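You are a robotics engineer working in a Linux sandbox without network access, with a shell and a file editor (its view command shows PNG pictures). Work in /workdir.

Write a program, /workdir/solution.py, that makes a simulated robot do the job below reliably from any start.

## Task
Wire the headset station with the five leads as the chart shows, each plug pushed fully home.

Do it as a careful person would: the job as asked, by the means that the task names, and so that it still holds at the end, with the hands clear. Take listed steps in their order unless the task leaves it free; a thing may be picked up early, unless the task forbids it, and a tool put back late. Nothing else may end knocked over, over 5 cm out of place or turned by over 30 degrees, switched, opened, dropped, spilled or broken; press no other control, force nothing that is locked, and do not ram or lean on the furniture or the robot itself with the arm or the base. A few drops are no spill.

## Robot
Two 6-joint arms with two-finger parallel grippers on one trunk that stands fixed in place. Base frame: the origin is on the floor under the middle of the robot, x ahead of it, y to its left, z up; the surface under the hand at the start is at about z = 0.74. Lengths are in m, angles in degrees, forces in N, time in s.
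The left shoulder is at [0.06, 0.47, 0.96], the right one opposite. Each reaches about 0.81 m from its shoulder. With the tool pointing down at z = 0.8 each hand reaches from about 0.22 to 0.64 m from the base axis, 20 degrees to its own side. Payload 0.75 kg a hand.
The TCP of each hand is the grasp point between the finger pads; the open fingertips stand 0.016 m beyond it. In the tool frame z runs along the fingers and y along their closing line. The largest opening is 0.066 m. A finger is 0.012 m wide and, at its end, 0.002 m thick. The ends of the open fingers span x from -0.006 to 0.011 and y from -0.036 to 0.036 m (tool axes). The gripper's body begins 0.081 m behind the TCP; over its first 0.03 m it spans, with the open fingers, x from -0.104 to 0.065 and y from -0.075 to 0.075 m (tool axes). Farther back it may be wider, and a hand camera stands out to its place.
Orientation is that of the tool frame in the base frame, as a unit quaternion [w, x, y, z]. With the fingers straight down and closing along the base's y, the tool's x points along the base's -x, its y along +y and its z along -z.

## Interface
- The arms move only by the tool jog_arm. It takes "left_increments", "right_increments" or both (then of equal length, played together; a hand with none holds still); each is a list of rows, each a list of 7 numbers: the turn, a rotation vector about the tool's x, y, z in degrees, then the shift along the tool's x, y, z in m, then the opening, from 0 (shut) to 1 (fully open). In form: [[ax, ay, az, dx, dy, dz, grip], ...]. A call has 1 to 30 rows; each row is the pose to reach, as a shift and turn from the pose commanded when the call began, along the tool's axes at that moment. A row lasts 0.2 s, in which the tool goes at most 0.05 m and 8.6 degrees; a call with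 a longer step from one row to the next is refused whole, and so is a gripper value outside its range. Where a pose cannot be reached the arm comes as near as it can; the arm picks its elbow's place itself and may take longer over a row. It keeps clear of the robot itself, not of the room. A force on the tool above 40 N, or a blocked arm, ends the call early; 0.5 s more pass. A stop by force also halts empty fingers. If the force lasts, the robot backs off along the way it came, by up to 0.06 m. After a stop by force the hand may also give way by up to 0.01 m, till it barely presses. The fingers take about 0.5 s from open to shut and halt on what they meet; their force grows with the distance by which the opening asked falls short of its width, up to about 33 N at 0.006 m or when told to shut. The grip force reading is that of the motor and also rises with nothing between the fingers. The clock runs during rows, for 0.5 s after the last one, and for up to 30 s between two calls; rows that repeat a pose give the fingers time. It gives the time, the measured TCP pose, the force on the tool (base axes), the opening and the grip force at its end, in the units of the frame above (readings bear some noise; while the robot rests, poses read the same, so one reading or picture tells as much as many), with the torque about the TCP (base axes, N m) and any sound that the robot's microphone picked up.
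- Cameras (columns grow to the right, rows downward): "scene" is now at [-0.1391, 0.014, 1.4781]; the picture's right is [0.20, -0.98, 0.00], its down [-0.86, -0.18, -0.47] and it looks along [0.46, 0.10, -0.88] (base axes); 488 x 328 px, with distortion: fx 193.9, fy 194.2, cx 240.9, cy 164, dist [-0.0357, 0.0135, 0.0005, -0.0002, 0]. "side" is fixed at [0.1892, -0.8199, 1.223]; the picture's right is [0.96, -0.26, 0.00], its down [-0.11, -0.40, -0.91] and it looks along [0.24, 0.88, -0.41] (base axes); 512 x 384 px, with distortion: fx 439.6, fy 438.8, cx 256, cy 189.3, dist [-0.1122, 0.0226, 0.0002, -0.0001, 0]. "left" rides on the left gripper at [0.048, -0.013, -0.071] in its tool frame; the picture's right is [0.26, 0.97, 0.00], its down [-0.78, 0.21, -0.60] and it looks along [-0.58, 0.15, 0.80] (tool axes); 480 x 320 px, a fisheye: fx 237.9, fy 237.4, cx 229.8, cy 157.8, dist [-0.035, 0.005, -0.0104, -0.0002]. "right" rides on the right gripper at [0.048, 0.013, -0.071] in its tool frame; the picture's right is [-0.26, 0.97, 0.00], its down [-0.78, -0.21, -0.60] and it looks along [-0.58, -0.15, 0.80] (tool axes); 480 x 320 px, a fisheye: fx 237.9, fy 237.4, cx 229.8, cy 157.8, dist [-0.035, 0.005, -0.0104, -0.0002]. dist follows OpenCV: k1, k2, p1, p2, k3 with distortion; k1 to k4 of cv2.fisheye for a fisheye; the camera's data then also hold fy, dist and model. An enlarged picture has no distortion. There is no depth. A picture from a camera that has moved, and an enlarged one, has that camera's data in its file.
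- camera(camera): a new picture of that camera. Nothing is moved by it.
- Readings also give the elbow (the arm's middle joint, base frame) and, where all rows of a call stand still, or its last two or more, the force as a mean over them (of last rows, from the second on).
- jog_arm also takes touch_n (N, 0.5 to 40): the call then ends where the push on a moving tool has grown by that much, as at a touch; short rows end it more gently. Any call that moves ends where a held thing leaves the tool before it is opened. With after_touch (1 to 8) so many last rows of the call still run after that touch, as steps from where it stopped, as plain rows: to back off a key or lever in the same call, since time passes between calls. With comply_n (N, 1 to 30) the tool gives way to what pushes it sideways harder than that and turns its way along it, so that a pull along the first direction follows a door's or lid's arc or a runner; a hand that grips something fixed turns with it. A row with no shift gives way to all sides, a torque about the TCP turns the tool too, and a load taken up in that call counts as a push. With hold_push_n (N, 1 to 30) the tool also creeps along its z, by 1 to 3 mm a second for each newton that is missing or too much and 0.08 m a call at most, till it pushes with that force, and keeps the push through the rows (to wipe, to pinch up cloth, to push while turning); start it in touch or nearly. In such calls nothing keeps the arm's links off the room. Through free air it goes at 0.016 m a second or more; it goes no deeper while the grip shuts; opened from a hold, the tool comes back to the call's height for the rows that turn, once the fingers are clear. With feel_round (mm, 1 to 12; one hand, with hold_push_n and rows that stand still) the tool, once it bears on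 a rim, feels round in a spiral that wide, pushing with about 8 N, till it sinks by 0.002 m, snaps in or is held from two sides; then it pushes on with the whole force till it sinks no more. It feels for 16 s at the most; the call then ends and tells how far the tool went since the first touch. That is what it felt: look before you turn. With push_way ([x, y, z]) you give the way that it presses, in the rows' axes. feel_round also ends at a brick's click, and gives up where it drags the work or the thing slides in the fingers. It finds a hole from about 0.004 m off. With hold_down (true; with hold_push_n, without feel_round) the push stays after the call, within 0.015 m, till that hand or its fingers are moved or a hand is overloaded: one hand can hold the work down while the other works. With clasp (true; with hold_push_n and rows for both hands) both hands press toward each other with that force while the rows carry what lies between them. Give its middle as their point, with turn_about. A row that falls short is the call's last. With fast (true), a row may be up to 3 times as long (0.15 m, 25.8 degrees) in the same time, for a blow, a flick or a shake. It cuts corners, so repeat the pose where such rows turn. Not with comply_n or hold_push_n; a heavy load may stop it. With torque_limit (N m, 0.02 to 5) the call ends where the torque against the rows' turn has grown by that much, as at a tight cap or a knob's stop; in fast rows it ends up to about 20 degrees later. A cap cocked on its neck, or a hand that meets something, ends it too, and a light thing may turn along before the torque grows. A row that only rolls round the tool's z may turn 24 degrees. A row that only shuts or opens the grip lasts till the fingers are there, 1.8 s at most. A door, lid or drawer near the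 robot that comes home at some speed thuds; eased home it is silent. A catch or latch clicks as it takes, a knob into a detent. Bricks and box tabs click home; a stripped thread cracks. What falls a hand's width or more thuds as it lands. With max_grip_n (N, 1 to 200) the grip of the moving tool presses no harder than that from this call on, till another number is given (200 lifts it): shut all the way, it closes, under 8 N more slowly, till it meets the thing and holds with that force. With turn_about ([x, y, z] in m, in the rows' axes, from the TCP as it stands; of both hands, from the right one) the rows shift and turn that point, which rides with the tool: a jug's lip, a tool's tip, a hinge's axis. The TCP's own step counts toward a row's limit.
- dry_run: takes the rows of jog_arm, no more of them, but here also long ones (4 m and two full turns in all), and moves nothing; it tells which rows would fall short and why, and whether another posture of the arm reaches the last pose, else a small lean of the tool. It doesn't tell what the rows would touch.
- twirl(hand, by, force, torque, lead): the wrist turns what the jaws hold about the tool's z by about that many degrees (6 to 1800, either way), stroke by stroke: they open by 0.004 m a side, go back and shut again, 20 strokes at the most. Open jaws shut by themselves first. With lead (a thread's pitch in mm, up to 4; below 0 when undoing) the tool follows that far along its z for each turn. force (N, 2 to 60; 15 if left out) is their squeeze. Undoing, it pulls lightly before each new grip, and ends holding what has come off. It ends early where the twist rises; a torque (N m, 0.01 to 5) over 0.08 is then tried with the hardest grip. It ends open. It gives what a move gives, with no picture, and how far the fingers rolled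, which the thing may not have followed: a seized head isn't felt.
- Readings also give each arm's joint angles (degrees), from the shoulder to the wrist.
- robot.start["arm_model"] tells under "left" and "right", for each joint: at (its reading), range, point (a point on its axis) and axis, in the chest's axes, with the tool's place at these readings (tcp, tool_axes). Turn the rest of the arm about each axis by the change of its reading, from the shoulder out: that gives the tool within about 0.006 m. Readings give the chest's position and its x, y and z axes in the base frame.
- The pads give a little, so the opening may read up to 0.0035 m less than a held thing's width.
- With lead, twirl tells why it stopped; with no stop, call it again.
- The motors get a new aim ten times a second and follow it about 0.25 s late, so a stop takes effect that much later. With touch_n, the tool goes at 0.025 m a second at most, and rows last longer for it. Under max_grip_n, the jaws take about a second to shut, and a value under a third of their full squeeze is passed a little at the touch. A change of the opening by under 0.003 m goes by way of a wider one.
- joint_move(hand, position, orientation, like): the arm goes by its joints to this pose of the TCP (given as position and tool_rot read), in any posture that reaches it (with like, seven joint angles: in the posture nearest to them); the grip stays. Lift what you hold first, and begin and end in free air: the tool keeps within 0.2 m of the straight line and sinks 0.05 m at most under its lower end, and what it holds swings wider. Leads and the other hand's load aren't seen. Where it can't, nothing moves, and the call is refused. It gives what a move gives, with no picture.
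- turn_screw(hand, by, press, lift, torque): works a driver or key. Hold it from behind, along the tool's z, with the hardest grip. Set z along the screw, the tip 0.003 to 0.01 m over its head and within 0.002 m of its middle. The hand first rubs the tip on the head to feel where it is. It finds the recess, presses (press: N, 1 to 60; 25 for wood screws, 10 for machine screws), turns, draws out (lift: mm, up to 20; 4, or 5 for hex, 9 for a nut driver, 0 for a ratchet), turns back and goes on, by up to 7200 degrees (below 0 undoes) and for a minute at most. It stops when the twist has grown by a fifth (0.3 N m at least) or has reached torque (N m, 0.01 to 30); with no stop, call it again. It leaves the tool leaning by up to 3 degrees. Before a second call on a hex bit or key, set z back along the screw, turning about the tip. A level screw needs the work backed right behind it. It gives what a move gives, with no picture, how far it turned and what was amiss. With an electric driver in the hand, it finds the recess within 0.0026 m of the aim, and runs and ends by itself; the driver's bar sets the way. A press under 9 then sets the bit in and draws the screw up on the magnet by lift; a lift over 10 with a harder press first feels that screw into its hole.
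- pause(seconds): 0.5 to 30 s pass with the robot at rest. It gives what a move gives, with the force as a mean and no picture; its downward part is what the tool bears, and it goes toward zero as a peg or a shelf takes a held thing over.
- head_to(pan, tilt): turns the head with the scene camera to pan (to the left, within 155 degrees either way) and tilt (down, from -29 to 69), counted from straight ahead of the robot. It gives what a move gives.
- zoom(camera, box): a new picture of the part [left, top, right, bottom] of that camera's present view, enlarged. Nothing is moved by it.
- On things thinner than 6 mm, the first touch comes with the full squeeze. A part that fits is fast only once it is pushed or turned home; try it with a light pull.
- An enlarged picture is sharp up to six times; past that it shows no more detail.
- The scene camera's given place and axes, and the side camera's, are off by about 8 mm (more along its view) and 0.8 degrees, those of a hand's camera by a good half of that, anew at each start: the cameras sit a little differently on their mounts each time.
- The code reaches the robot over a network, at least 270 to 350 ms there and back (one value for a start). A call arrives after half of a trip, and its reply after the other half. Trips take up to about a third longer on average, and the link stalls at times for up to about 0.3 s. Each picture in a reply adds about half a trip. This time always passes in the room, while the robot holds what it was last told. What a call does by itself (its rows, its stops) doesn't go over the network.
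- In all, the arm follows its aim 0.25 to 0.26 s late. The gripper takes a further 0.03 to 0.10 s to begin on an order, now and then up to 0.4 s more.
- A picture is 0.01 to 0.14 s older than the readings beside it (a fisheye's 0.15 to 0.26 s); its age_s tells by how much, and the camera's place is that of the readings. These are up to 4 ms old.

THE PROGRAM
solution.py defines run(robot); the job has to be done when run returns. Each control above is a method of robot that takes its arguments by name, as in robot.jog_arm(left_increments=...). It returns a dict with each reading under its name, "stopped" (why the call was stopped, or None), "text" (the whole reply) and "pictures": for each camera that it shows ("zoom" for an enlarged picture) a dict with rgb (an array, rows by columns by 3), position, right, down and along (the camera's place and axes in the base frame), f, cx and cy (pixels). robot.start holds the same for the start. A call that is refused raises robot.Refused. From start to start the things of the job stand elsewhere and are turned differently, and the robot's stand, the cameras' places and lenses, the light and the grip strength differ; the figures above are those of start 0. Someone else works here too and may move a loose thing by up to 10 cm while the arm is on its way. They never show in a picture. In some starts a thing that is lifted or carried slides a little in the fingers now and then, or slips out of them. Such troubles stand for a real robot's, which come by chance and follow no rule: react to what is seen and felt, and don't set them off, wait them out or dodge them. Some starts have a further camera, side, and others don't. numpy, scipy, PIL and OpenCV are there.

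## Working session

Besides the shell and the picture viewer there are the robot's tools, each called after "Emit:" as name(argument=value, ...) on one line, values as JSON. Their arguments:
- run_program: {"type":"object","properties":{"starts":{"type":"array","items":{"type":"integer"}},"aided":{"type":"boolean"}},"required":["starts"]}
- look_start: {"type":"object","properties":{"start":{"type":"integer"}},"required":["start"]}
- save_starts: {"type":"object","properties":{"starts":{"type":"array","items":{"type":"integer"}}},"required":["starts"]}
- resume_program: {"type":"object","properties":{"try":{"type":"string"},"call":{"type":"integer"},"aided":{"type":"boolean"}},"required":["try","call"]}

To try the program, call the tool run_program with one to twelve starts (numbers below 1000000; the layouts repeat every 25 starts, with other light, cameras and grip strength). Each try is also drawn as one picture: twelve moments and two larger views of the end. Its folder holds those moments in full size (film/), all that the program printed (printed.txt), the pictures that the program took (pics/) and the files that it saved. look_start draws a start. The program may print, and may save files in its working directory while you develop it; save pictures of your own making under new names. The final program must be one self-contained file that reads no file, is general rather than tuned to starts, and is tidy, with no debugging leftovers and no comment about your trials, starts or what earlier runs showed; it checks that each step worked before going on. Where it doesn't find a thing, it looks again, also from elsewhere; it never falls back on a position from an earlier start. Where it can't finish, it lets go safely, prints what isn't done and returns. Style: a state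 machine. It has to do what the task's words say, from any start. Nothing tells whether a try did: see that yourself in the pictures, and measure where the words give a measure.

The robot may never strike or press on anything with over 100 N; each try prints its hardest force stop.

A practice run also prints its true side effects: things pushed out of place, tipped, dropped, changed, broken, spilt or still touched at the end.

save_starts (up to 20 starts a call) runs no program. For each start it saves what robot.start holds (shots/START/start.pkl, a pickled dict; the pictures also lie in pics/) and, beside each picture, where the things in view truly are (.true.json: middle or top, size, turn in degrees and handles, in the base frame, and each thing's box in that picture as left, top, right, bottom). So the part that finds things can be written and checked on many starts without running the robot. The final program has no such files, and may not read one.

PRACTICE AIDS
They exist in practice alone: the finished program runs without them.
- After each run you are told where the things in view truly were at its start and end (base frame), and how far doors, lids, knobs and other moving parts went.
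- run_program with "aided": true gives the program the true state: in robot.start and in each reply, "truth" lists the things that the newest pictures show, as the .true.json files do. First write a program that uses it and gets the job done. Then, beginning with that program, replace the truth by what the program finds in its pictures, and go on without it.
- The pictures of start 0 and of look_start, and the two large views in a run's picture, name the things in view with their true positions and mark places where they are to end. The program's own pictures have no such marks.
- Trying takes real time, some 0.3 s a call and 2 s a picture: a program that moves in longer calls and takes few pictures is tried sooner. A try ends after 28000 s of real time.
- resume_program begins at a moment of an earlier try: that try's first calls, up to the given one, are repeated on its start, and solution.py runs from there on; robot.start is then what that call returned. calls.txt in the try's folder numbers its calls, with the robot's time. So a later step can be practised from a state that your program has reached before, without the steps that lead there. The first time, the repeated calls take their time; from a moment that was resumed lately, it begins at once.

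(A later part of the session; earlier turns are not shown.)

```bash
cd /workdir && cat src/50_arm.py src/55_cameras.py
```

```text
# ---------------------------------------------------------------------------------------------
# Moving an arm whose joints are soft and stick
# ---------------------------------------------------------------------------------------------

ROW_SHIFT, ROW_TURN = 0.048, 8.3
LAG_DOUBT = np.array([0.07, 0.3, 0.16, 0.08, 0.12, 0.1])      # degrees
BEYOND = np.array([20, 0.3, 15, 20, 3.5, 4.5])                # how far past its planned range a joint is commanded


def usual_lag(side, joints):
    """By how many degrees each joint trails its command: while its angle falls, and while it rises."""
    reach = np.linalg.norm((apply(forward(side, joints), [0, 0, -HAND_LENGTH]) - shoulder(side))[:2])
    return np.array([[-0.15, -5.2 * reach, -0.7, -0.18, -0.42, -0.28],
                     [0.15, 0.55 - 1.75 * reach, 0.15, 0.18, 0.15, 0.28]])


class Arm:
    """One arm. It learns how its joints trail their commands, and commands them ahead by that much."""

    def __init__(self, robot, side):
        self.robot, self.side = robot, side
        self.slant = np.eye(3)                # how the tool is truly turned against its reading
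        self.extra_lag = np.zeros((2, 6))
        self.lag_doubt = np.diag(np.tile(LAG_DOUBT, 2) ** 2)
        self.heard = []                       # the snaps and pops of latches, in their order
        self.read(robot.start)
        self.lose_command()
        self.opening = min(self.width, FULL_OPENING)

    @property
    def pose(self):
        return pose(self.reading[:3, 3], self.slant @ self.reading[:3, :3])

    def read(self, reply):
        joints = np.delete(np.array(reply[self.side + "_joint angles"], float), 2)
        slope = jacobian(self.side, joints)[:3]
        gain = slope.T @ np.linalg.inv(slope @ slope.T + np.eye(3) * (0.1 * MM / 0.05) ** 2)
        self.joints = joints + gain @ (reply[self.side + "_position"] - forward(self.side, joints)[:3, 3])
        self.reading = forward(self.side, self.joints)
        self.width = reply[self.side + "_width"]
        for told in reply["text"].splitlines():
            self.heard += re.findall("snap|pop", told) if "heard" in told else []

    def lose_command(self):
        """After a stop the arm stays where it is, on a command that is known only roughly."""
        self.command, self.adrift = forward(self.side, self.joints + self.lag(self.joints, 0)), True

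    def swing_to(self, goal):
        """Goes by the joints through free air. After it the command is known exactly."""
        x, y, z, w = Rotation.from_matrix(goal[:3, :3]).as_quat().tolist()
        reply = self.robot.joint_move(hand=self.side, position=goal[:3, 3].tolist(), orientation=[w, x, y, z],
                                      like=np.insert(backward(self.side, goal), 2, 0).tolist())
        self.read(reply)
        self.command, self.adrift = goal, False
        if reply["stopped"]:
            self.lose_command()

    def settle(self):
        """In free air, makes a command that was lost known again."""
        if self.adrift:
            with contextlib.suppress(self.robot.Refused):
                self.swing_to(up(3) @ self.command)

    def play(self, poses):
        """Commands these poses as they are, one a row. False if the arm was stopped or fell short."""
        rows = [row for last, goal in zip([self.command] + poses, poses) for row in line(last, goal, ROW_SHIFT, ROW_TURN)]
        for first in range(0, len(rows), 30):
            part = rows[first:first + 30]
            steps = [step_of(inverse(self.command) @ goal) for goal in part]
            grip = float(self.opening / FULL_OPENING)
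            increments = [[*np.degrees(step[3:]).tolist(), *step[:3].tolist(), grip] for step in steps]
            reply = self.robot.jog_arm(**{self.side + "_increments": increments})
            self.read(reply)
            self.command = part[-1]
            if reply["stopped"] or "out of reach" in reply["text"]:
                self.lose_command()
                return False
        return True

    def lag(self, joints, ways):
        """The lag of joints that fall (-1), rest (0) or rise (1)."""
        falling, rising = usual_lag(self.side, joints) + self.extra_lag
        return (falling + rising + ways * (rising - falling)) / 2

    def follow(self, path, free=True):
        """Takes the tool itself through these poses and leaves it at ease. Free: it is to touch nothing."""
        joints = [backward(self.side, pose(goal[:3, 3], self.slant.T @ goal[:3, :3])) for goal in path]
        joints = np.unwrap([self.joints] + joints, period=360, axis=0)
        steps = np.diff(joints, axis=0)
        ways = np.sign(steps) * (np.abs(steps) * len(path) > 0.03)
        aims = [there + self.lag(there, way) for there, way in zip(joints, [ways[0], *ways])]
        aims += [aims[-1]] * 2 + [joints[-1] + self.lag(joints[-1], 0)]
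        done = self.play([forward(self.side, np.clip(angles, LOWEST - BEYOND, HIGHEST + BEYOND)) for angles in aims])
        travel = min(np.abs(steps[:, :3]).sum(axis=0).max() / 20, 1.0)
        self.lag_doubt += np.diag(np.tile(LAG_DOUBT, 2) * (0.12 + 0.5 * travel)) ** 2
        if done and free and not self.adrift:
            self.learn(joints[-1] - self.joints, ways[-1] * (ways[-1] * steps[-5:].sum(axis=0) > 0.06))
        return done

    def learn(self, short, ways):
        seen = np.hstack([np.diag(ways < 0), np.diag(ways > 0)]).astype(float)
        blur = np.linalg.pinv(jacobian(self.side, self.joints)) * spread(0.25, 0.05)
        noise = blur @ blur.T + np.diag(np.where(ways == 0, 2.0, 0.03) ** 2)
        gain = self.lag_doubt @ seen.T @ np.linalg.inv(seen @ self.lag_doubt @ seen.T + noise)
        self.extra_lag += np.clip((gain @ short).reshape(2, 6), -2.5 * LAG_DOUBT, 2.5 * LAG_DOUBT)
        self.extra_lag = np.clip(self.extra_lag, -4 * LAG_DOUBT, 4 * LAG_DOUBT)
        self.lag_doubt -= gain @ seen @ self.lag_doubt

    def move(self, goal, shift=0.02, free=True):
        return self.follow(line(self.pose, goal, shift), free)

    def travel(self, goal, height, shift=0.035):
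        """Goes up to a height, across, and down to the goal. True if it came near."""
        def raised(tool):
            return pose([0, 0, max(height - tool[2, 3], 0)]) @ tool

        for _ in range(3):
            if self.adrift:
                self.move(raised(self.pose))
                self.settle()
            top, over = raised(self.pose), raised(goal)
            path = line(self.pose, top) + [top] if distance(self.pose, top) > 4 * MM else []
            path += sweep(self.side, top, over, shift)
            path += [over] + line(over, goal, 0.015) if distance(over, goal) > 4 * MM else []
            self.follow(path)
            if distance(self.pose, goal) < 12 * MM:
                return True
        return False

    def grip(self, opening, rows=3):
        self.opening = min(max(opening, 0.0), FULL_OPENING)
        return self.play([self.command] * rows)


# ---------------------------------------------------------------------------------------------
# The cameras: on each hand, and on the head
# ---------------------------------------------------------------------------------------------

def enlarge(robot, camera, point, size):
    """A view round a point of a camera's own frame, so many pixels of its whole picture wide."""
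    lens = robot.start["pictures"][camera]
    off_axis = math.atan2(math.hypot(*point[:2]), point[2])
    height, width = lens["rgb"].shape[:2]
    if camera in SIDE:
        radius, shape = off_axis * np.polyval([*lens["dist"][::-1], 1], off_axis ** 2), np.array([1, 1])
    else:
        radius = math.tan(off_axis) * np.polyval([*lens["dist"][1::-1], 1], math.tan(off_axis) ** 2)
        shape = np.array([1, height / width])
    half = shape * size / 2
    middle = np.clip([lens["cx"], lens["cy"]] + lens["f"] * radius * unit(point[:2]), half, [width, height] - half)
    return View(robot.zoom(camera=camera, box=[*(middle - half).tolist(), *(middle + half).tolist()])["pictures"]["zoom"])


class Hand(Arm):
    """An arm with its camera."""

    def __init__(self, robot, side):
        super().__init__(robot, side)
        self.mount = inverse(self.pose) @ View(robot.start["pictures"][side]).pose
        self.slant_doubt, self.slant_joints = np.full(2, math.radians(3) ** 2), self.joints

    def look(self, point, size):
        """A view round a point of the base frame, with the fingers marked as hiding it."""
        view = enlarge(self.robot, self.side, apply(inverse(self.pose @ self.mount), point), size)
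        view.pose = self.pose @ self.mount
        view.hidden = view.covered([apply(inverse(self.mount), part) for part in fingers(self.width)], view.f / 80)
        return view

    def set_upright(self, fit):
        """Corrects the slant by a fit of something that stands upright, and returns that thing's pose."""
        up = (self.pose @ self.mount @ fit.pose)[:3, 2]
        self.slant_doubt += (0.04 * np.radians(np.abs(self.joints - self.slant_joints).max())) ** 2
        gain = self.slant_doubt / (self.slant_doubt + fit.sigma[3:5] ** 2 + math.radians(0.5) ** 2)
        self.slant = Rotation.from_rotvec([gain[0] * up[1], -gain[1] * up[0], 0]).as_matrix() @ self.slant
        self.slant_doubt, self.slant_joints = self.slant_doubt * (1 - gain), self.joints
        return self.pose @ self.mount @ fit.pose


class Head:
    """The scene camera, turned to the table."""

    def __init__(self, robot, pan, tilt):
        self.robot = robot
        robot.head_to(pan=pan, tilt=tilt)
        self.wide = enlarge(robot, "scene", [0, 0, 1], 300)
        self.pose = self.wide.pose

    def look(self, point, breadth):
        """A view round a point of the base frame that spans about that breadth there."""
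        seen = apply(inverse(self.pose), point)
        view = enlarge(self.robot, "scene", seen, self.robot.start["pictures"]["scene"]["f"] * breadth / seen[2])
        view.pose = self.pose
        return view

    def align(self, believed, measured):
        """Turns the camera's pose so that what seemed to lie at one point lies at the other."""
        eye = self.pose[:3, 3]
        swing = Rotation.from_rotvec(np.cross(unit(believed - eye), unit(measured - eye)))
        self.pose = pose(eye, swing.as_matrix() @ self.pose[:3, :3])
```

```bash
cd /workdir && cat src/70_wiring.py src/90_run.py
```

```text
# ---------------------------------------------------------------------------------------------
# The job, as a state machine: each state returns the next one
# ---------------------------------------------------------------------------------------------

COLOURS = ("white", "yellow", "black", "red", "blue")
CRUISE = 0.86             # height of an empty hand's TCP on its way
CARRY = 0.812             # the same with a plug
PATIENCE = 12             # setbacks before a socket is given up
NUDGES = ((0, 0), (0, 1.6), (0, -1.6), (1.6, 0), (-1.6, 0), (0, 3.2))     # outward and up, in mm, push after push
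OVERSHOOTS = (4, 6.5, 9, 12)      # how far beyond home a plug is commanded, in mm; the soft arm turns it into force
LOOSE_GAP = 1.8           # mm between a plug's body and the front from which it is not fully home


def parking(side):
    return aim([0.25, 0.45 * SIDE[side], 1.0], 0, 10)


class Wiring:
    def __init__(self, robot):
        self.robot = robot
        self.hands = {side: Hand(robot, side) for side in SIDE}
        self.head = self.station = self.planner = None
        self.setbacks = Counter()                 # for each socket
        self.relays = Counter()                   # for each socket: how often its plug was put down on the way
        self.evictions = Counter()                # and how often it has made way for another lead
        self.begun = set()                        # colours
        self.mirages = []                         # plugs that a hand has looked for in vain
        self.unchecked = set()                    # filled sockets that are yet to be looked at
        self.socket = self.lying = self.plan = None
        self.make_way = ()                        # the leads whose loops the plug is to be put clear of
        self.held = None                          # the pose of the plug in the tool frame
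        self.sighted = None                       # which hand has last measured which socket
        self.changes = self.pushes = 0            # of plan, and with the plug now held

    def run(self):
        state = self.calibrate
        while state is not None:
            state = state()

    # ----- helpers

    @property
    def hand(self):
        return self.hands[self.plan.hold.side]

    def park(self, *sides):
        for side in sides:
            hand = self.hands[side]
            if distance(hand.pose, parking(side)) > 0.03:
                hand.travel(parking(side), CRUISE, 0.045)

    def use(self, side):
        """One hand, with the other out of its way."""
        self.park(*(other for other in SIDE if other != side))
        return self.hands[side]

    def setback(self, what):
        self.setbacks[self.socket] += 1
        print(f"{self.socket}: {what}")

    def open_sockets(self, colour=None):
        return [socket for socket in CHART if socket not in self.station.filled and socket.device in self.station.found
                and self.setbacks[socket] < PATIENCE and colour in (None, socket.colour)]

    def loose_plugs(self, colour):
        """For the open sockets of one lead, the plugs that the latest views of the table show for them."""
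        ends = self.open_sockets(colour)
        seen = {plug: distinct([lying for table in self.planner.tables for shape in plug.shapes() for lying in table.plugs(colour, shape)
                                if all(lying.apart(mirage) > 12 * MM for mirage in self.mirages)])[:4]
                for plug in {socket.plug for socket in ends}}
        pairings = [{socket: lying for socket, lying in zip(ends, choice) if lying}
                    for choice in itertools.product(*(seen[socket.plug] + [None] for socket in ends))]
        best = max((pairing for pairing in pairings if len(distinct(pairing.values())) == len(pairing)),
                   key=lambda pairing: sum(lying.score for lying in pairing.values()))
        return dict(zip(best, sorted(best.values(), key=lambda lying: -lying.middle[1]))) if len(seen) == 1 else best

    def make_plan(self, socket, lying, picks, make_way, keep=None):
        """The best plan for a plug that lies there, or None. A plan to keep wins where it is nearly as good."""
        plans = self.planner.plans(socket, lying, picks, make_way)
        for plan in plans:
            kept = keep is not None and (plan.hold.side, plan.spot is None) == (keep.hold.side, keep.spot is None)
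            plan.cost += (plan.spot is not None) * (0.6 + self.relays[socket]) - 0.5 * kept
        return min(plans, key=lambda plan: plan.cost, default=None)

    def see_front(self, hand, device, port, sure, size):
        """Looks at a port and measures the front it is in. Returns the view and the fit, None if there is none."""
        front = self.station.fronts[device]
        view = hand.look(apply(front, [0, port.y * MM, 0.004]), size)
        seated = [inverse(view.pose) @ self.station.home(socket) for socket in self.station.filled if socket.device == device]
        with view.hiding([apply(home, box(*envelope(HDMI).T)) for home in seated], view.f / 60):
            fit = fit_face(view, device, port, inverse(view.pose) @ front, sure)
        if fit is not None:
            at_port = pose([0, port.y * MM, 0])
            measured = levelled(hand.set_upright(fit) @ at_port)
            if device in self.station.found:
                trust = 1 / (1 + (fit.sigma[5] / math.radians(0.7)) ** 2)
                measured = pose(measured[:3, 3], turn("z", heading(front) + trust * (heading(measured) - heading(front))))
            self.station.locate(device, measured @ inverse(at_port))
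            view.pose = hand.pose @ hand.mount
        return view, fit

    def see_lying(self, shapes, size, within):
        """Measures the plug near where it is thought to lie. Returns what the view shows of the table, or None."""
        colour, thought = self.socket.colour, self.lying
        table = Tabletop(self.hand.look(thought.middle, size), self.station, 0.2)

        def rank(lying):
            return lying.score - 5 * lying.apart(thought)

        guesses = [thought] if len(shapes) == 1 else []
        for shape in shapes:
            guesses += sorted((lying for lying in table.plugs(colour, shape) if lying.apart(thought) < within), key=rank)[-3:]
        found = table.measure(colour, guesses, rank) if guesses else None
        if found is None or found.score < 0.5:
            return None
        self.lying = found
        return table

    def see_socket(self):
        """Measures the socket past the plug in the fingers. Returns the view."""
        socket, hand = self.socket, self.hand
        view = hand.look(apply(hand.pose @ self.held, [-0.004, 0, 0]), 170)
        with view.hiding([apply(inverse(hand.mount) @ self.held, solid) for solid in plug_solids(socket.plug)], view.f / 70):
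            place = fit_port(view, socket.device, socket.port, inverse(view.pose) @ self.station.fronts[socket.device])
        if place is not None:
            shift = apply(view.pose, place) - self.station.home(socket)[:3, 3]
            self.station.fronts[socket.device] = pose(shift) @ self.station.fronts[socket.device]
        return view

    def tip(self):
        """The end of the held plug, in mm: into the socket, to its left, and above it."""
        return apply(inverse(self.station.home(self.socket)) @ self.hand.pose @ self.held, [self.socket.plug.tip[0] * MM, 0, 0]) / MM

    def tool_for(self, depth, left=0.0, above=0.0):
        """The tool's pose that puts the end of the held plug there."""
        return self.station.home(self.socket) @ pose(np.array([depth - self.socket.plug.tip[0], left, above]) * MM) @ inverse(self.held)

    def let_go(self):
        """Opens the fingers a little and lifts them clear."""
        hand = self.hand
        hand.grip(max(hand.opening, hand.width + 9 * MM))
        hand.move(up(22) @ hand.pose @ up(-12), 0.008, False)
        self.held = None

    def miss(self, what):
        """A grasp has failed: another hold is to be preferred there."""
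        self.setback(what)
        self.planner.failed.append((self.lying, self.plan.hold))
        self.let_go()
        return self.survey

    # ----- states

    def calibrate(self):
        """Each hand finds out where its camera sits, from a view of its fingers against the table."""
        for side, hand in self.hands.items():
            hand.opening = FULL_OPENING
            hand.swing_to(parking(side))
            for x, y in ((0.31, 0.42), (0.36, 0.47), (0.33, 0.3)):
                hand.travel(aim([x, y * SIDE[side], 0.84], 0, -5), CRUISE)
                view = hand.look(hand.pose[:3, 3], 300)
                view.hidden[:] = 0
                mount = fit_mount(view, hand.mount, hand.width)
                if mount is not None:
                    hand.mount = mount
                    break
            self.park(side)
        return self.find_devices

    def find_devices(self):
        """The head finds the row; the hands measure each front in it."""
        for pan, tilt in ((0, 48), (0, 42), (12, 52), (-12, 52)):
            self.head = Head(self.robot, pan, tilt)
            middle = find_link_unit(self.head.wide)
            if middle is not None:
                break
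        else:
            return self.finish
        self.station = Station(middle)
        self.planner = Planner(self.station)
        link, row = DEVICES["link unit"], list(DEVICES.values())
        for device in [row[index] for index in ((2, 1, 0, 3, 4) if middle[1] > 0 else (2, 3, 4, 1, 0))] * 2:
            port = device.ports[len(device.ports) // 2]
            for shift in ((0, 0, 0), (-0.02, 0.03, 0.01), (-0.02, -0.03, 0.01), (-0.04, 0, 0.03)):
                if device not in self.station.found:
                    side, tool = self.planner.viewpoint(apply(self.station.fronts[device], [-0.01, port.y * MM, 0.01]) + shift)
                    hand = self.use(side)
                    hand.travel(tool, CRUISE)
                    self.see_front(hand, device, port, False, 250)
        if link in self.station.found:
            self.head.align(middle, apply(self.station.fronts[link], case(link).mean(axis=0)))
        return self.survey

    def survey(self):
        """With both hands out of the picture, the head looks over the table."""
        popped = any("pop" in hand.heard for hand in self.hands.values())
        for hand in self.hands.values():
            hand.heard.clear()
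        if popped:
            self.unchecked |= self.station.filled
        if popped or not self.open_sockets():
            return self.inspect
        self.park(*SIDE)
        y = self.station.fronts[DEVICES["link unit"]][1, 3]
        self.planner.tables = [Tabletop(self.head.look([0.41, y + shift, TABLE], 0.62), self.station, 0.275) for shift in (0.24, -0.24)]
        return self.choose

    def choose(self):
        """Picks the next plug: one of the lead whose turn it is, or one that this lead's loop would cover."""
        colours = [colour for colour in COLOURS if self.open_sockets(colour)]
        loose = {socket: lying for colour in colours for socket, lying in self.loose_plugs(colour).items()}
        order = self.planner.lead_order(colours, loose)
        first = min(order, key=lambda colour: (sum(self.setbacks[socket] for socket in self.open_sockets(colour)) // 5,
                                               colour not in self.begun))
        in_the_way = {socket: (first, *order[:order.index(socket.colour)]) for socket, lying in loose.items()
                      if socket.colour != first and not {first, socket.colour} & self.begun and lying.score > 0.5
                      and self.planner.covering(first, lying.middle) > 0.4 and self.evictions[socket] + self.setbacks[socket] < 2}
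        for wanted in (in_the_way, {socket: () for socket in loose if socket.colour == first}):
            jobs = []
            for socket, make_way in wanted.items():
                lying, other = loose[socket], loose.get(partner(socket))
                plan = self.make_plan(socket, lying, self.planner.picks(lying, self.planner.tables), make_way)
                if plan is not None:
                    goal = plan.spot if make_way else self.station.home(socket)
                    crosses = other is not None and (other.middle - lying.middle)[1] * (goal[1, 3] - other.middle[1]) > 0
                    jobs.append((min(plan.cost, 1 + plan.cost / 3) + 2 * crosses + 0.7 * self.setbacks[socket], socket, plan))
            if jobs:
                _, self.socket, self.plan = min(jobs, key=lambda job: job[0])
                self.lying, self.make_way, self.changes = loose[self.socket], wanted[self.socket], 0
                return self.sight_socket
        self.socket = self.open_sockets(first)[0]
        return self.search

    def search(self):
        """No plug is in sight, or none can be taken: the hands look over the table from above."""
        self.setback("no plug to be had in the views so far")
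        if self.setbacks[self.socket] % 2 == 0:
            self.mirages = []
        middle = self.station.fronts[DEVICES["link unit"]][1, 3]
        self.planner.tables = []
        for y in middle + np.arange(0.39, -0.4, -0.13):
            hand = self.use("left" if y > 0 else "right")
            hand.opening = FULL_OPENING
            hand.travel(aim([0.33 + 0.04 * (self.setbacks[self.socket] % 3), y, 0.92], 0, 0), CRUISE)
            self.planner.tables.append(Tabletop(hand.look([0.37, y, TABLE], 290), self.station, 0.2))
        return self.choose if self.open_sockets() else self.inspect

    def sight_socket(self):
        """The open hand measures the socket from the posture in which it will bring the plug."""
        socket, hold = self.socket, self.plan.hold
        hand = self.use(hold.side)
        if self.plan.spot is not None or self.sighted == (hold.side, socket):
            return self.sight_plug
        hand.opening = 0.05
        for shift in ((-0.035, 0, 0.022), (-0.05, 0, 0.04)):
            hand.travel(pose(shift) @ self.station.home(socket) @ hold.tool(socket.plug), CRUISE)
            if any(self.see_front(hand, socket.device, socket.port, sure, 200)[1] for sure in (True, False)):
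                self.sighted = (hold.side, socket)
                return self.sight_plug
        self.setback("the socket can't be made out")
        return self.survey

    def sight_plug(self):
        """From above the plug the hand measures how it lies, and the plan is made again for that."""
        hand, before = self.hand, (self.socket, self.plan.hold.side, self.plan.spot is None)
        steepness = (12, 0, 21)[self.setbacks[self.socket] % 3]
        tools = {tilt: up(70) @ levelled(self.lying.pose) @ Hold(hand.side, tilt, 0.55).tool(self.lying.shape) for tilt in TILTS}
        hand.opening = 0.06
        hand.travel(tools[min(tools, key=lambda tilt: self.planner.pose_cost(hand.side, tools[tilt], 60) + abs(tilt - steepness) / 20)], CRUISE)
        sockets = {shape: socket for socket in self.open_sockets(self.socket.colour) + [self.socket] for shape in socket.plug.shapes()}
        table = self.see_lying(list(sockets), 240, 0.12)
        if table is None:
            self.mirages.append(self.lying)
            self.setback("no such plug where it seemed to lie")
            return self.survey
        self.socket = sockets[self.lying.shape]
        plan = self.make_plan(self.socket, self.lying, self.planner.picks(self.lying, [table]), self.make_way, self.plan)
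        if plan is None:
            self.setback("the plug can't be reached")
            return self.survey
        self.plan = plan
        if before == (self.socket, plan.hold.side, plan.spot is None) or plan.hold.side == hand.side and plan.spot is not None:
            return self.grasp
        self.changes += 1
        if self.changes < 3:
            return self.sight_socket
        self.setback("no plan holds from one look to the next")
        return self.survey

    def grasp(self):
        """A last look from close above; then the fingers go down on both sides of the plug and shut."""
        shape, hand, hold = self.lying.shape, self.hand, self.plan.hold
        hand.opening = (shape.body[1] + 26) * MM
        above = up(27) @ levelled(self.lying.pose) @ Hold(hold.side, hold.tilt, max(hold.back, 0.55)).tool(shape)
        if distance(hand.pose, above) > 0.08 or np.abs(backward(hold.side, above) - hand.joints).max() > 35:
            hand.travel(above, CRUISE)
        else:
            hand.move(above, 0.012)
        table = self.see_lying([shape], 170, 0.02)
        if table is None:
            return self.miss("the plug is no longer to be seen")
        (right, _), (left, _) = finger_gaps(table, self.lying, hold.back)
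        hand.opening = (right + left) * MM
        goal = self.lying.pose @ pose([0, (left - right) / 2 * MM, 0]) @ hold.tool(shape)
        hand.follow(line(hand.pose, up(16) @ goal, 0.006) + line(up(16) @ goal, up(11) @ goal, 0.003))
        for _ in range(2):
            hand.move(goal, 0.004, False)
            if (hand.pose - goal)[2, 3] < 1.2 * MM:
                break
        if (hand.pose - goal)[2, 3] > 7 * MM:
            return self.miss("the fingers don't get down beside the plug")
        held = squared(inverse(hand.pose) @ self.lying.pose)
        hand.grip(0, 5)
        width = hand.width / MM + 1
        felt = min(self.socket.plug.shapes(), key=lambda shape: abs(shape.body[1] - width)) if hold.back < 1 else shape
        if not (abs(felt.body[1] - width) < 1.3 if hold.back < 1 else 3 < width < 10):
            return self.miss("the fingers have not shut on the plug alone")
        if felt != shape:
            self.lying.shape = felt
            self.plan = self.make_plan(self.socket, self.lying, {hold: 0}, self.make_way) or self.plan
        if not self.make_way:
            self.begun.add(self.socket.colour)
        self.held, self.pushes = held, 0
        return self.lift

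    def lift(self):
        """Draws the plug back from under what may lie on it and from the devices, and raises it."""
        hand = self.hand
        raised = up(5) @ hand.pose
        drawn = pose(-0.03 * levelled(raised @ self.held)[:3, 0]) @ raised
        if self.planner.pose_cost(hand.side, drawn, 20) == math.inf:
            drawn = raised
        in_lane = up(12) @ pose([min(self.station.lane() - (drawn @ self.held)[0, 3], 0), 0, 0]) @ drawn
        hand.follow(line(hand.pose, raised, 0.003) + line(raised, drawn, 0.008) + line(drawn, in_lane, 0.01), False)
        return self.carry if self.plan.spot is None else self.put_down

    def put_down(self):
        """Carries the plug to its spot on the table and lets it go there."""
        hand, tool = self.hand, self.plan.spot @ self.plan.hold.tool(self.lying.shape)
        hand.travel(up(12) @ tool, CARRY, 0.022)
        hand.move(up(1.5) @ tool, 0.003, False)
        self.let_go()
        (self.evictions if self.make_way else self.relays)[self.socket] += 1
        self.setbacks[self.socket] += self.relays[self.socket] > 2
        self.mirages = []
        return self.survey

    def carry(self):
        """Brings the plug before its socket."""
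        self.hand.travel(self.tool_for(-40, 0, 4), CARRY, 0.022)
        return self.align

    def align(self):
        """The camera measures the plug in the fingers from a little way off, and the socket from closer."""
        socket, hand = self.socket, self.hand
        if self.tip()[0] > -34:
            hand.move(self.tool_for(-36, *self.tip()[1:]), 0.004, False)
        hand.settle()
        hand.move(self.tool_for(-24), 0.004)
        if abs(hand.width / MM + 1 - socket.plug.body[1]) > 2.5:
            self.setback("the plug has slipped in the fingers")
            if hand.width > 2 * MM:
                return self.give_back
            self.let_go()
            return self.survey
        view = self.see_socket()
        with view.hiding([apply(inverse(view.pose) @ self.station.home(socket), port_marks(socket.port))], 2):
            fit = fit_held(view, socket.plug, inverse(hand.mount), self.held)
        if fit is not None:
            self.held = hand.mount @ fit.pose
        hand.move(self.tool_for(-11), 0.003)
        self.see_socket()
        return self.push

    def push(self):
        """Enters the tip lightly; if it goes in, pushes on till the plug snaps home."""
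        hand, length = self.hand, self.socket.plug.tip[0]
        outward, above = NUDGES[self.pushes]
        offset = np.array([(outward + 1.6 * math.sin(math.radians(hand.joints[0]))) * SIDE[hand.side], above + 1.2])
        self.pushes += 1
        for left_over in (2, 1, 0):
            hand.move(self.tool_for(-2, *offset), 0.003)
            if not left_over or np.linalg.norm(self.tip()[1:] - offset) < 1:
                break
            hand.move(self.tool_for(-13, *offset), 0.004)
        depths, heard = [], len(hand.heard)

        def latched():
            return hand.heard[heard:][-1:] == ["snap"]

        for depth in (4.5, 7):
            hand.move(self.tool_for(depth, *offset), 0.002, False)
            depths.append(self.tip()[0])
        if depths[1] > 2.5 or depths[1] - depths[0] > 0.8:
            for overshoot in OVERSHOOTS:
                if not latched() and not hand.adrift:
                    hand.move(self.tool_for(length + overshoot, *self.tip()[1:]), 0.002, False)
        if latched():
            return self.release
        if self.pushes < len(NUDGES):
            return self.align
        self.setback("the plug doesn't go in")
        self.planner.refused.append((self.socket, self.plan.hold))
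        return self.give_back

    def give_back(self):
        """The plug is put down, to be taken anew."""
        socket, hand, planner = self.socket, self.hand, self.planner
        hand.move(self.tool_for(-45, *self.tip()[1:]), 0.006, False)
        self.lying, self.sighted = Lying(socket.plug, hand.pose @ self.held, 1.0), None
        spots, costs = planner.spots(socket, self.lying)
        plan = planner.relay(socket.plug, {self.plan.hold: 0}, spots, costs + planner.onward(socket, spots, planner.seatings(socket)))
        self.plan = plan or Plan(0, self.plan.hold, spots[costs.argmin()])
        return self.put_down

    def release(self):
        """Eases the push and lets the seated plug go."""
        self.hand.follow([ahead(1) @ self.hand.pose], False)
        self.let_go()
        self.station.filled.add(self.socket)
        self.unchecked.add(self.socket)
        self.mirages = []
        return self.survey

    def inspect(self):
        """Looks, at one socket after the other, whether the plug's body lies against the front."""
        if not self.unchecked:
            return self.survey if self.open_sockets() else self.finish
        socket = self.socket = max(self.unchecked, key=lambda socket: self.station.home(socket)[1, 3])
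        self.unchecked.remove(socket)
        for shift in ((0, 0, 0), (-0.01, 0.02, 0.005), (-0.01, -0.02, 0.005)):
            side, tool = self.planner.viewpoint(apply(self.station.home(socket), [0.005, 0, -0.008]) + shift)
            hand = self.use(side)
            hand.opening = 0.06
            hand.travel(tool, CRUISE - 0.03)
            view, face = self.see_front(hand, socket.device, socket.port, True, 190)
            gap = None if face is None else seated_gap(view, socket.plug, face.pose @ pose([0, socket.port.y * MM, 0]))
            if gap is not None and gap < LOOSE_GAP:
                return self.inspect
            if gap is not None:
                self.lying = Lying(socket.plug, self.station.home(socket) @ ahead(-gap), 1.0)
                return self.take_out
        self.setback("the plug is not in its socket")
        self.station.filled.remove(socket)
        return self.inspect

    def take_out(self):
        """Grips a plug that is not fully home, to draw it out and push it in anew."""
        socket, seatings = self.socket, self.planner.seatings(self.socket)
        self.setback("the plug is not fully home")
        if self.setbacks[socket] >= PATIENCE or not seatings:
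            self.station.filled.remove(socket)
            return self.inspect
        self.plan = Plan(0, min(seatings, key=lambda hold: seatings[hold] + hold.cost), None)
        hand, tool = self.use(self.plan.hold.side), self.plan.hold.tool(socket.plug)
        in_socket = inverse(self.station.home(socket)) @ self.lying.pose
        hand.opening = 0.05
        hand.travel(pose([-0.02, 0, 0.035]) @ self.lying.pose @ tool, CRUISE)
        self.see_front(hand, socket.device, socket.port, True, 200)
        placed = self.station.home(socket) @ in_socket
        hand.opening = (socket.plug.body[1] + 12) * MM
        hand.follow(line(hand.pose, up(20) @ placed @ tool, 0.008) + line(up(20) @ placed @ tool, placed @ tool, 0.004), False)
        self.held, self.pushes, self.make_way = squared(inverse(hand.pose) @ placed), 0, ()
        hand.grip(0, 5)
        self.station.filled.remove(socket)
        return self.align

    def finish(self):
        """Takes the hands clear and tells what is not done."""
        self.park(*SIDE)
        for socket in CHART:
            if self.station is None or socket not in self.station.filled:
                print(f"Not done: {socket}.")
        return None


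def run(robot):
    Wiring(robot).run()
```

```bash
cd /workdir && cat src/20_view.py src/30_faces.py src/35_hand.py
```

```text
# ---------------------------------------------------------------------------------------------
# Pictures, and fitting a model's edges to them
# ---------------------------------------------------------------------------------------------

class View:
    """An enlarged picture. Points are given to it in its own frame: right, down, along."""

    def __init__(self, picture):
        self.rgb = np.asarray(picture["rgb"], np.float32)
        self.f, self.centre = float(picture["f"]), np.array([picture["cx"], picture["cy"]], float)
        u, _, vt = np.linalg.svd(np.array([picture["right"], picture["down"], picture["along"]], float).T)
        self.pose = pose(picture["position"], u @ vt)
        self.height, self.width = self.rgb.shape[:2]
        self.smooth = cv2.GaussianBlur(self.rgb, (0, 0), 0.9)
        self.grey = self.smooth.mean(axis=2)
        self.hidden = np.zeros((self.height, self.width), np.uint8)

    def project(self, points):
        return self.f * points[..., :2] / np.maximum(points[..., 2:], 1e-3) + self.centre

    def ray(self, pixels):
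        flat = (np.asarray(pixels, float) - self.centre) / self.f
        return np.concatenate([flat, np.ones(flat.shape[:-1] + (1,))], axis=-1)

    def pixels_of(self, points):
        """Where points of the base frame appear."""
        return self.project(apply(inverse(self.pose), points))

    def on_level(self, height, pixels=None):
        """The points of the base frame that pixels show on a level plane; by default, of all pixels."""
        if pixels is None:
            pixels = np.stack(np.meshgrid(np.arange(self.width), np.arange(self.height)), axis=-1)
        rays = self.ray(pixels) @ self.pose[:3, :3].T
        return self.pose[:3, 3] + rays * (height - self.pose[2, 3]) / np.minimum(rays[..., 2:], -1e-3)

    def hull(self, points):
        """The indices of those points that make their outline."""
        return cv2.convexHull(self.project(points).astype(np.float32), returnPoints=False)[:, 0]

    def covered(self, solids, margin=0):
        """A mask of what the convex solids cover, widened by a margin in pixels."""
        mask = np.zeros_like(self.hidden)
        for points in solids:
            corners = np.round(np.clip(self.project(points)[self.hull(points)], -2e4, 2e4)).astype(np.int32)
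            cv2.fillConvexPoly(mask, corners, 1)
            if margin >= 1:
                cv2.polylines(mask, [corners], True, 1, int(2 * margin))
        return mask

    @contextlib.contextmanager
    def hiding(self, solids, margin):
        """For a while, what these solids cover is left out of every fit."""
        before, self.hidden = self.hidden, self.hidden | self.covered(solids, margin)
        yield
        self.hidden = before

    def visible(self, pixels, hidden=None):
        hidden = self.hidden if hidden is None else hidden
        u, v = np.round(np.clip(pixels, -1e4, 1e4)).astype(int).reshape(-1, 2).T
        inside = (u >= 3) & (v >= 3) & (u < self.width - 3) & (v < self.height - 3)
        inside[inside] = hidden[v[inside], u[inside]] == 0
        return inside.reshape(pixels.shape[:-1])


def sample(image, pixels):
    grid = np.asarray(pixels, np.float32)
    return cv2.remap(image, grid[..., 0], grid[..., 1], cv2.INTER_LINEAR, borderMode=cv2.BORDER_REPLICATE)


@dataclass
class Edges:
    """Points on a model's edges, each with the edge's direction and a direction across it."""
    points: np.ndarray
    along: np.ndarray
    across: np.ndarray
    sign: np.ndarray      # 1 or -1: the picture's value rises or falls across the edge; 0: either
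    weight: np.ndarray

    def only(self, keep):
        return Edges(*(part[keep] for part in vars(self).values()))

    @staticmethod
    def join(parts):
        return Edges(*(np.concatenate(column) for column in zip(*(vars(part).values() for part in parts))))

    @staticmethod
    def around(corners, spacing, across, sign, weight=1.0):
        """The edges of a closed polygon; across(points, along) tells the way across each."""
        sides = np.roll(corners, -1, axis=0) - corners
        ends = np.cumsum(np.linalg.norm(sides, axis=1))
        marks = np.arange(spacing / 2, max(ends[-1], spacing), spacing)
        side = np.minimum(np.searchsorted(ends, marks), len(ends) - 1)
        along = unit(sides[side])
        points = corners[side] + sides[side] - along * (ends[side] - marks)[:, None]
        ones = np.ones(len(points))
        return Edges(points, along, across(points, along), sign * ones, weight * ones)


@dataclass
class Fit:
    pose: np.ndarray      # the model in the view's frame
    share: float          # of the edge points in view, the share that lies on an edge
    count: int            # how many those are
    sigma: np.ndarray     # how well the picture alone fixes the pose


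def seek_edges(view, image, placed, edges, reach):
    """Looks across each edge for the picture's own. Returns pixels, normals, offsets and contrasts."""
    points = apply(placed, edges.points)
    pixels = view.project(points)
    tangent = unit(view.project(points + 1e-4 * edges.along @ placed[:3, :3].T) - pixels)
    normal = tangent[:, ::-1] * [1, -1]
    side = view.project(points + 1e-4 * edges.across @ placed[:3, :3].T) - pixels
    normal *= np.where((normal * side).sum(axis=1) < 0, -1, 1)[:, None]
    steps = np.arange(-math.ceil(reach) - 2, math.ceil(reach) + 3)
    line = pixels[:, None] + steps[None, :, None] * normal[:, None]
    profile = sum(sample(image, line + shift * tangent[:, None]) for shift in (-2, 0, 2)) / 3
    slope = (profile[:, 2:] - profile[:, :-2]) / 2
    if slope.ndim == 3:
        signed = slope[..., 0] * edges.sign[:, None]
        either = np.linalg.norm(slope, axis=2)
        slope = np.where(edges.sign[:, None] == 0, either, np.where(signed > 0, either, 0))
    else:
        slope = np.where(edges.sign[:, None] == 0, np.abs(slope), slope * edges.sign[:, None])
    before, here, after, offsets = slope[:, :-2], slope[:, 1:-1], slope[:, 2:], steps[2:-2]
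    peaks = (here >= before) & (here > after) & view.visible(line[:, 2:-2])
    score = np.where(peaks, np.maximum(here, 0), 0) * np.exp(-0.5 * (offsets / (0.7 * reach)) ** 2)
    rows, best = np.arange(len(score)), score.argmax(axis=1)
    before, here, after = before[rows, best], here[rows, best], after[rows, best]
    fine = 0.5 * (before - after) / np.minimum(before - 2 * here + after, -1e-6)
    return pixels, normal, offsets[best] + np.clip(fine, -1, 1), np.where(score[rows, best] > 0, here, 0)


def fit_edges(view, image, model, start, expected, sigma, reaches):
    """Moves a model from a start onto the picture's edges, drawn toward an expected pose.

    model(pose) gives its Edges; sigma is the doubt of the expected pose in the model's own axes;
    reaches are how far to look in each round, in metres at the model.
    """
    placed, fit = start, Fit(start, 0.0, 0, np.full(6, np.inf))
    for reach in reaches:
        edges = model(placed)
        edges = edges.only(view.visible(view.project(apply(placed, edges.points))))
        if len(edges.points) < 12:
            return Fit(placed, 0.0, 0, np.full(6, np.inf))
        scale = view.f / np.median(apply(placed, edges.points)[:, 2])
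        reach = max(reach * scale, 2.5)
        pixels, normal, offset, contrast = seek_edges(view, image, placed, edges, reach)
        targets = pixels + normal * offset[:, None]
        typical = max(np.percentile(contrast, 70), 1.0)
        trust = edges.weight * np.clip(contrast / (0.4 * typical), 0, 1) ** 2
        for tolerance in (0.6 * reach, 0.35 * reach, 0.25 * reach):
            points = apply(placed, edges.points)
            error = ((targets - view.project(points)) * normal).sum(axis=1)
            weight = trust / (1 + (error / max(tolerance, 0.7)) ** 2) ** 2
            depth = points[:, 2:]
            pull = view.f / depth * np.hstack([normal, -(normal * points[:, :2]).sum(axis=1, keepdims=True) / depth])
            pull = pull @ placed[:3, :3]
            jacobian = np.hstack([pull, np.cross(edges.points, pull)])
            information = jacobian.T @ (jacobian * weight[:, None]) / EDGE_NOISE ** 2
            drift = step_of(inverse(expected) @ placed)
            gradient = jacobian.T @ (weight * error) / EDGE_NOISE ** 2 - drift / sigma ** 2
            placed = placed @ pose_of(np.linalg.solve(information + np.diag(sigma ** -2.0), gradient))
        error = ((targets - view.project(apply(placed, edges.points))) * normal).sum(axis=1)
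        good = (np.abs(error) < max(1.2, 0.15 * MM * scale)) & (contrast > 0.2 * typical)
        covariance = np.linalg.inv(information + np.diag(spread(1000, 180) ** -2.0))
        fit = Fit(placed, float(np.average(good, weights=edges.weight)), int(good.sum()), np.sqrt(np.diag(covariance)))
    return fit


def outline(view, placed, solid, hidden, sign, weight=1.0, spacing=3.0):
    """The edges of a convex solid's outline, about every so many pixels, where no mask hides them."""
    seen = apply(placed, solid)
    order = view.hull(seen)
    eye, middle = inverse(placed)[:3, 3], solid.mean(axis=0)

    def outward(points, along):
        across = unit(np.cross(points - eye, along))
        return across * np.sign(((points - middle) * across).sum(axis=1, keepdims=True))

    edges = Edges.around(solid[order], spacing * np.median(seen[:, 2]) / view.f, outward, sign, weight)
    return edges.only(view.visible(view.project(apply(placed, edges.points)), hidden))


# ---------------------------------------------------------------------------------------------
# The devices. A device's frame lies in the middle of its front, level with its sockets:
# x points into the device, y to the left, z up.
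# ---------------------------------------------------------------------------------------------

TABLE = 0.74
SOCKET_HEIGHT = 0.028


@dataclass(frozen=True)
class Port:
    """A socket and the label over it, in mm."""
    label: str
    y: float
    hole: tuple           # width and height; a round one has its diameter alone
    text: tuple           # the label's shift to the left, its base line, and its letters' scales


@dataclass(frozen=True)
class Device:
    name: str
    size: tuple           # depth, width, height in mm
    ink: int              # 1: light print on a dark case; -1: dark print
    ports: tuple

    def port(self, label):
        return next(port for port in self.ports if port.label == label)


DEVICES = {device.name: device for device in (
    Device("charger", (80, 81, 51), -1, (Port("INPUT", 0, (9.44, 3.45), (0.05, 11.26, 7.58, 7.05)),)),
    Device("power supply", (96, 105, 53), 1, (Port("USB", 25.9, (13.08, 5.46), (0.24, 11.3, 7.55, 7.51)),
                                              Port("DC", -25.9, (6.27,), (0.24, 11.3, 7.63, 7.53)))),
    Device("link unit", (84, 146, 51), 1, (Port("DC", 49.8, (6.27,), (0.27, 11.24, 7.57, 7.23)),
                                           Port("VIDEO", 0, (14.99, 5.46), (0.13, 11.24, 7.57, 7.23)),
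                                           Port("USB", -49.8, (13.08, 5.46), (0.04, 11.24, 7.57, 7.23)))),
    Device("mini computer", (120, 156, 57), -1, (Port("USB", 51.8, (13.12, 5.56), (0.23, 11.29, 7.54, 7.5)),
                                                 Port("VIDEO", 0, (15.04, 5.56), (0.06, 11.29, 7.54, 7.5)),
                                                 Port("LAN", -51.8, (12.89, 8.81), (0.14, 11.11, 7.78, 7.71)))),
    Device("router", (76, 86, 51), -1, (Port("LAN", 0, (12.79, 8.86), (0.12, 11.11, 7.64, 7.23)),)),
)}


def lettering(text):
    """A label's outlines, centred and of height 1, each running anticlockwise round its ink."""
    outlines, pen = [], 0
    for letter in text:
        advance, shapes = GLYPHS[letter]
        for index, shape in enumerate(shapes.split("|")):
            corners = np.array([point.split(",") for point in shape.split()], np.float32)
            anticlockwise = cv2.contourArea(corners, oriented=True) > 0
            outlines.append((corners if anticlockwise == (index == 0) else corners[::-1]) + [pen, 0])
        pen += advance
    return [(corners - [pen / 2, 0]) / 100 for corners in outlines]


@functools.cache
def face_shapes(device):
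    """What is drawn on a front: polygons (to the right and up, in mm), each with 1 if light or -1 if dark."""
    shapes = []
    for port in device.ports:
        shift, base, *scales = port.text
        shapes += [(corners * scales + [-port.y - shift, base], device.ink) for corners in lettering(port.label)]
        if len(port.hole) == 2:
            hole = np.array([[-1, -1], [1, -1], [1, 1], [-1, 1]]) * np.array(port.hole) / 2
        else:
            hole = ring(port.hole[0] / 2, 24)
        shapes.append((hole + [-port.y, 0], -1))
    return shapes


def ring(radius, count):
    angles = np.arange(count) * 2 * np.pi / count
    return radius * np.stack([np.cos(angles), np.sin(angles)], axis=1)


def on_face(points):
    """Points of a front's drawing in its device's frame."""
    return np.stack([0 * points[..., 0], -points[..., 0], points[..., 1]], axis=-1) * MM


@functools.cache
def face_edges(device):
    return Edges.join([Edges.around(on_face(corners), 0.5 * MM, lambda _, along: np.cross([-1, 0, 0], along), sign)
                       for corners, sign in face_shapes(device)])


def band(image, fine):
    return cv2.GaussianBlur(image, (0, 0), fine) - cv2.GaussianBlur(image, (0, 0), 2.7 * fine)


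@functools.lru_cache(maxsize=400)
def face_pattern(device, port, density, roll):
    """The drawing round a port as a picture with so many pixels a mm; also the port's place in it."""
    half, above, below = (round(density * length) + 12 for length in (74, 22, 8))
    pattern = np.zeros((above + below, 2 * half), np.float32)
    for sign in (1, -1):
        outlines = [((corners + [port.y, 0]) @ turn("z", roll)[:2, :2].T * [density, -density] + [half, above]) * 16
                    for corners, shade in face_shapes(device) if shade == sign and abs(corners[0, 0] + port.y) < 74]
        layer = np.zeros(pattern.shape, np.uint8)
        cv2.fillPoly(layer, [np.round(corners).astype(np.int32) for corners in outlines], 255, cv2.LINE_AA, 4)
        pattern += layer / 255 * sign
    return band(pattern, 1.3), (half, above)


def search_face(view, device, port, expected, slack, sizes, rolls):
    """The likeliest poses of a front whose port appears within slack of where it is expected."""
    density = 2.0
    at_port = expected @ pose([0, port.y * MM, 0])
    reach = round(slack / MM * density)
    half, above, below = (round(density * max(sizes) * length) + 13 + reach for length in (74, 22, 8))
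    grid = np.stack(np.meshgrid(np.arange(-half, half), np.arange(above, -below, -1)), axis=-1) / density
    pixels = view.project(apply(at_port, on_face(grid)))
    seen = view.visible(pixels).astype(np.float32)
    shrink = view.f / at_port[2, 3] * MM / density
    detail = band(sample(cv2.GaussianBlur(view.grey, (0, 0), 0.4 * shrink), pixels), 1.3)
    detail *= cv2.erode(seen, np.ones((5, 5))) / np.sqrt(cv2.GaussianBlur(detail ** 2 * seen, (0, 0), 7) + 2)
    found = []
    for size, roll in itertools.product(sizes, rolls):
        pattern, (u, v) = face_pattern(device, port, round(density * size, 3), roll)
        window = np.s_[above - v - reach:above - v + reach + pattern.shape[0],
                       half - u - reach:half - u + reach + pattern.shape[1]]
        score = cv2.matchTemplate(detail[window], pattern, cv2.TM_CCORR)
        score /= size * np.sqrt(cv2.matchTemplate(seen[window], pattern ** 2, cv2.TM_CCORR).clip(0) + 4)
        _, best, _, (right, down) = cv2.minMaxLoc(score)
        place = apply(at_port, on_face(np.array([right - reach, reach - down]) / density)) / size
        found.append((best, pose(place, at_port[:3, :3] @ turn("x", -roll)) @ pose([0, -port.y * MM, 0])))
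    return [placed for _, placed in sorted(found, key=lambda item: -item[0])[:3]]


def fit_round_port(view, device, port, starts, expected, sigma):
    """The best fit of a front's drawing from several starts; its doubt is that at the port."""
    at_port, whole = pose([0, port.y * MM, 0]), face_edges(device)
    edges = Edges(whole.points - at_port[:3, 3], whole.along, whole.across, whole.sign, whole.weight)
    reaches = np.array([1.5, 1.2, 1.0, 0.8, 0.6, 0.5, 0.4]) * MM
    fits = [fit_edges(view, view.grey, lambda _: edges, start @ at_port, expected @ at_port, sigma, reaches)
            for start in starts]
    fit = max(fits, key=lambda fit: fit.count * fit.share)
    return Fit(fit.pose @ inverse(at_port), fit.share, fit.count, fit.sigma)


def fit_face(view, device, port, expected, sure):
    """The pose of a device's front in a view, or None. Sure: it was measured before."""
    if sure:
        starts = search_face(view, device, port, expected, 14 * MM, (0.92, 0.96, 1.0, 1.04, 1.08), (0,))
    else:
        starts = search_face(view, device, port, expected, 40 * MM, np.exp(np.arange(-6, 7) * 0.045), (-6, -2, 2, 6))
    fit = fit_round_port(view, device, port, starts, expected, spread(8, 2.5) if sure else spread(25, 5))
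    return fit if fit.share > 0.55 and fit.count >= 100 else None


def fit_port(view, device, port, expected):
    """The place of a socket in a view that shows only a strip of the front; or None."""
    for slack in (4, 12):
        starts = [expected, *search_face(view, device, port, expected, slack * MM, (1.0,), (0,))]
        fit = fit_round_port(view, device, port, starts, expected, spread(0.4 * slack, 0.5))
        if fit.share > 0.65 and fit.count >= 45:
            return apply(fit.pose, [0, port.y * MM, 0])
    return None


def port_marks(port):
    """The part of a front, from a socket's middle, that its hole, its rim and its label take."""
    half_width, half_height = port.hole[0] / 2 + 2, port.hole[-1] / 2 + 2
    return np.vstack([box([0], (-half_width, half_width), [-half_height]), box([0], (-17, 17), (10, 20))]) * MM


# ---------------------------------------------------------------------------------------------
# The fingers as their camera sees them: convex solids in the tool frame, in mm, shut
# ---------------------------------------------------------------------------------------------

FULL_OPENING = 0.066
FINGER = np.array([[4.9, -0.2, 16], [-4.9, -0.2, 16], [4.9, 1.2, 16], [-4.9, 1.2, 16],
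                   [16.1, 5.7, -40], [-25.1, 5.5, -40], [16.7, 26, -40], [-25.1, 26, -40]])
KNUCKLE = np.array([[x, y, z] for y in (5.5, 29) for x, z in
                    ((15.5, -37), (21, -43), (24.5, -47), (26.3, -50.5), (26, -54), (21, -59), (-31, -59), (-25, -40))])
KNUCKLE_BASE = np.array(list(itertools.product((-31, 20), (7, 40), (-57, -70))))


def fingers(width, parts=(FINGER, KNUCKLE, KNUCKLE_BASE)):
    return [(part * MM + [0, width / 2, 0]) * [1, side, 1] for part in parts for side in (-1, 1)]


def fit_mount(view, told, width):
    """Where a hand's camera truly sits in the tool frame, from its view of the open fingers; or None."""
    shade = 60 * np.log(view.grey + 10)

    def model(placed):
        hidden = view.covered([apply(placed, part) for part in fingers(width, (KNUCKLE, KNUCKLE_BASE))], 12)
        return Edges.join([outline(view, placed, finger, hidden, 1) for finger in fingers(width, (FINGER,))])

    def agreement(placed):
        edges = model(placed)
        _, _, offset, contrast = seek_edges(view, shade, placed, edges, 8)
        return np.sum(np.minimum(contrast, 8) * np.exp(-(offset / 6) ** 2)) / (len(offset) + 30)

    expected, shifts = inverse(told), np.arange(-5, 6) * 2.2 * MM
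    reaches = np.array([3, 2.5, 2, 1.5, 1, 0.7, 0.5]) * MM
    fits = []
    for depth in np.arange(-3, 4) * 4 * MM:
        start = max((pose([x, y, depth]) @ expected for x in shifts for y in shifts), key=agreement)
        fits.append(fit_edges(view, shade, model, start, expected, spread(8, 0.5), reaches))
    fit = max(fits, key=lambda fit: fit.count * fit.share ** 2)
    return inverse(fit.pose) if fit.share > 0.8 and fit.count > 120 else None
```

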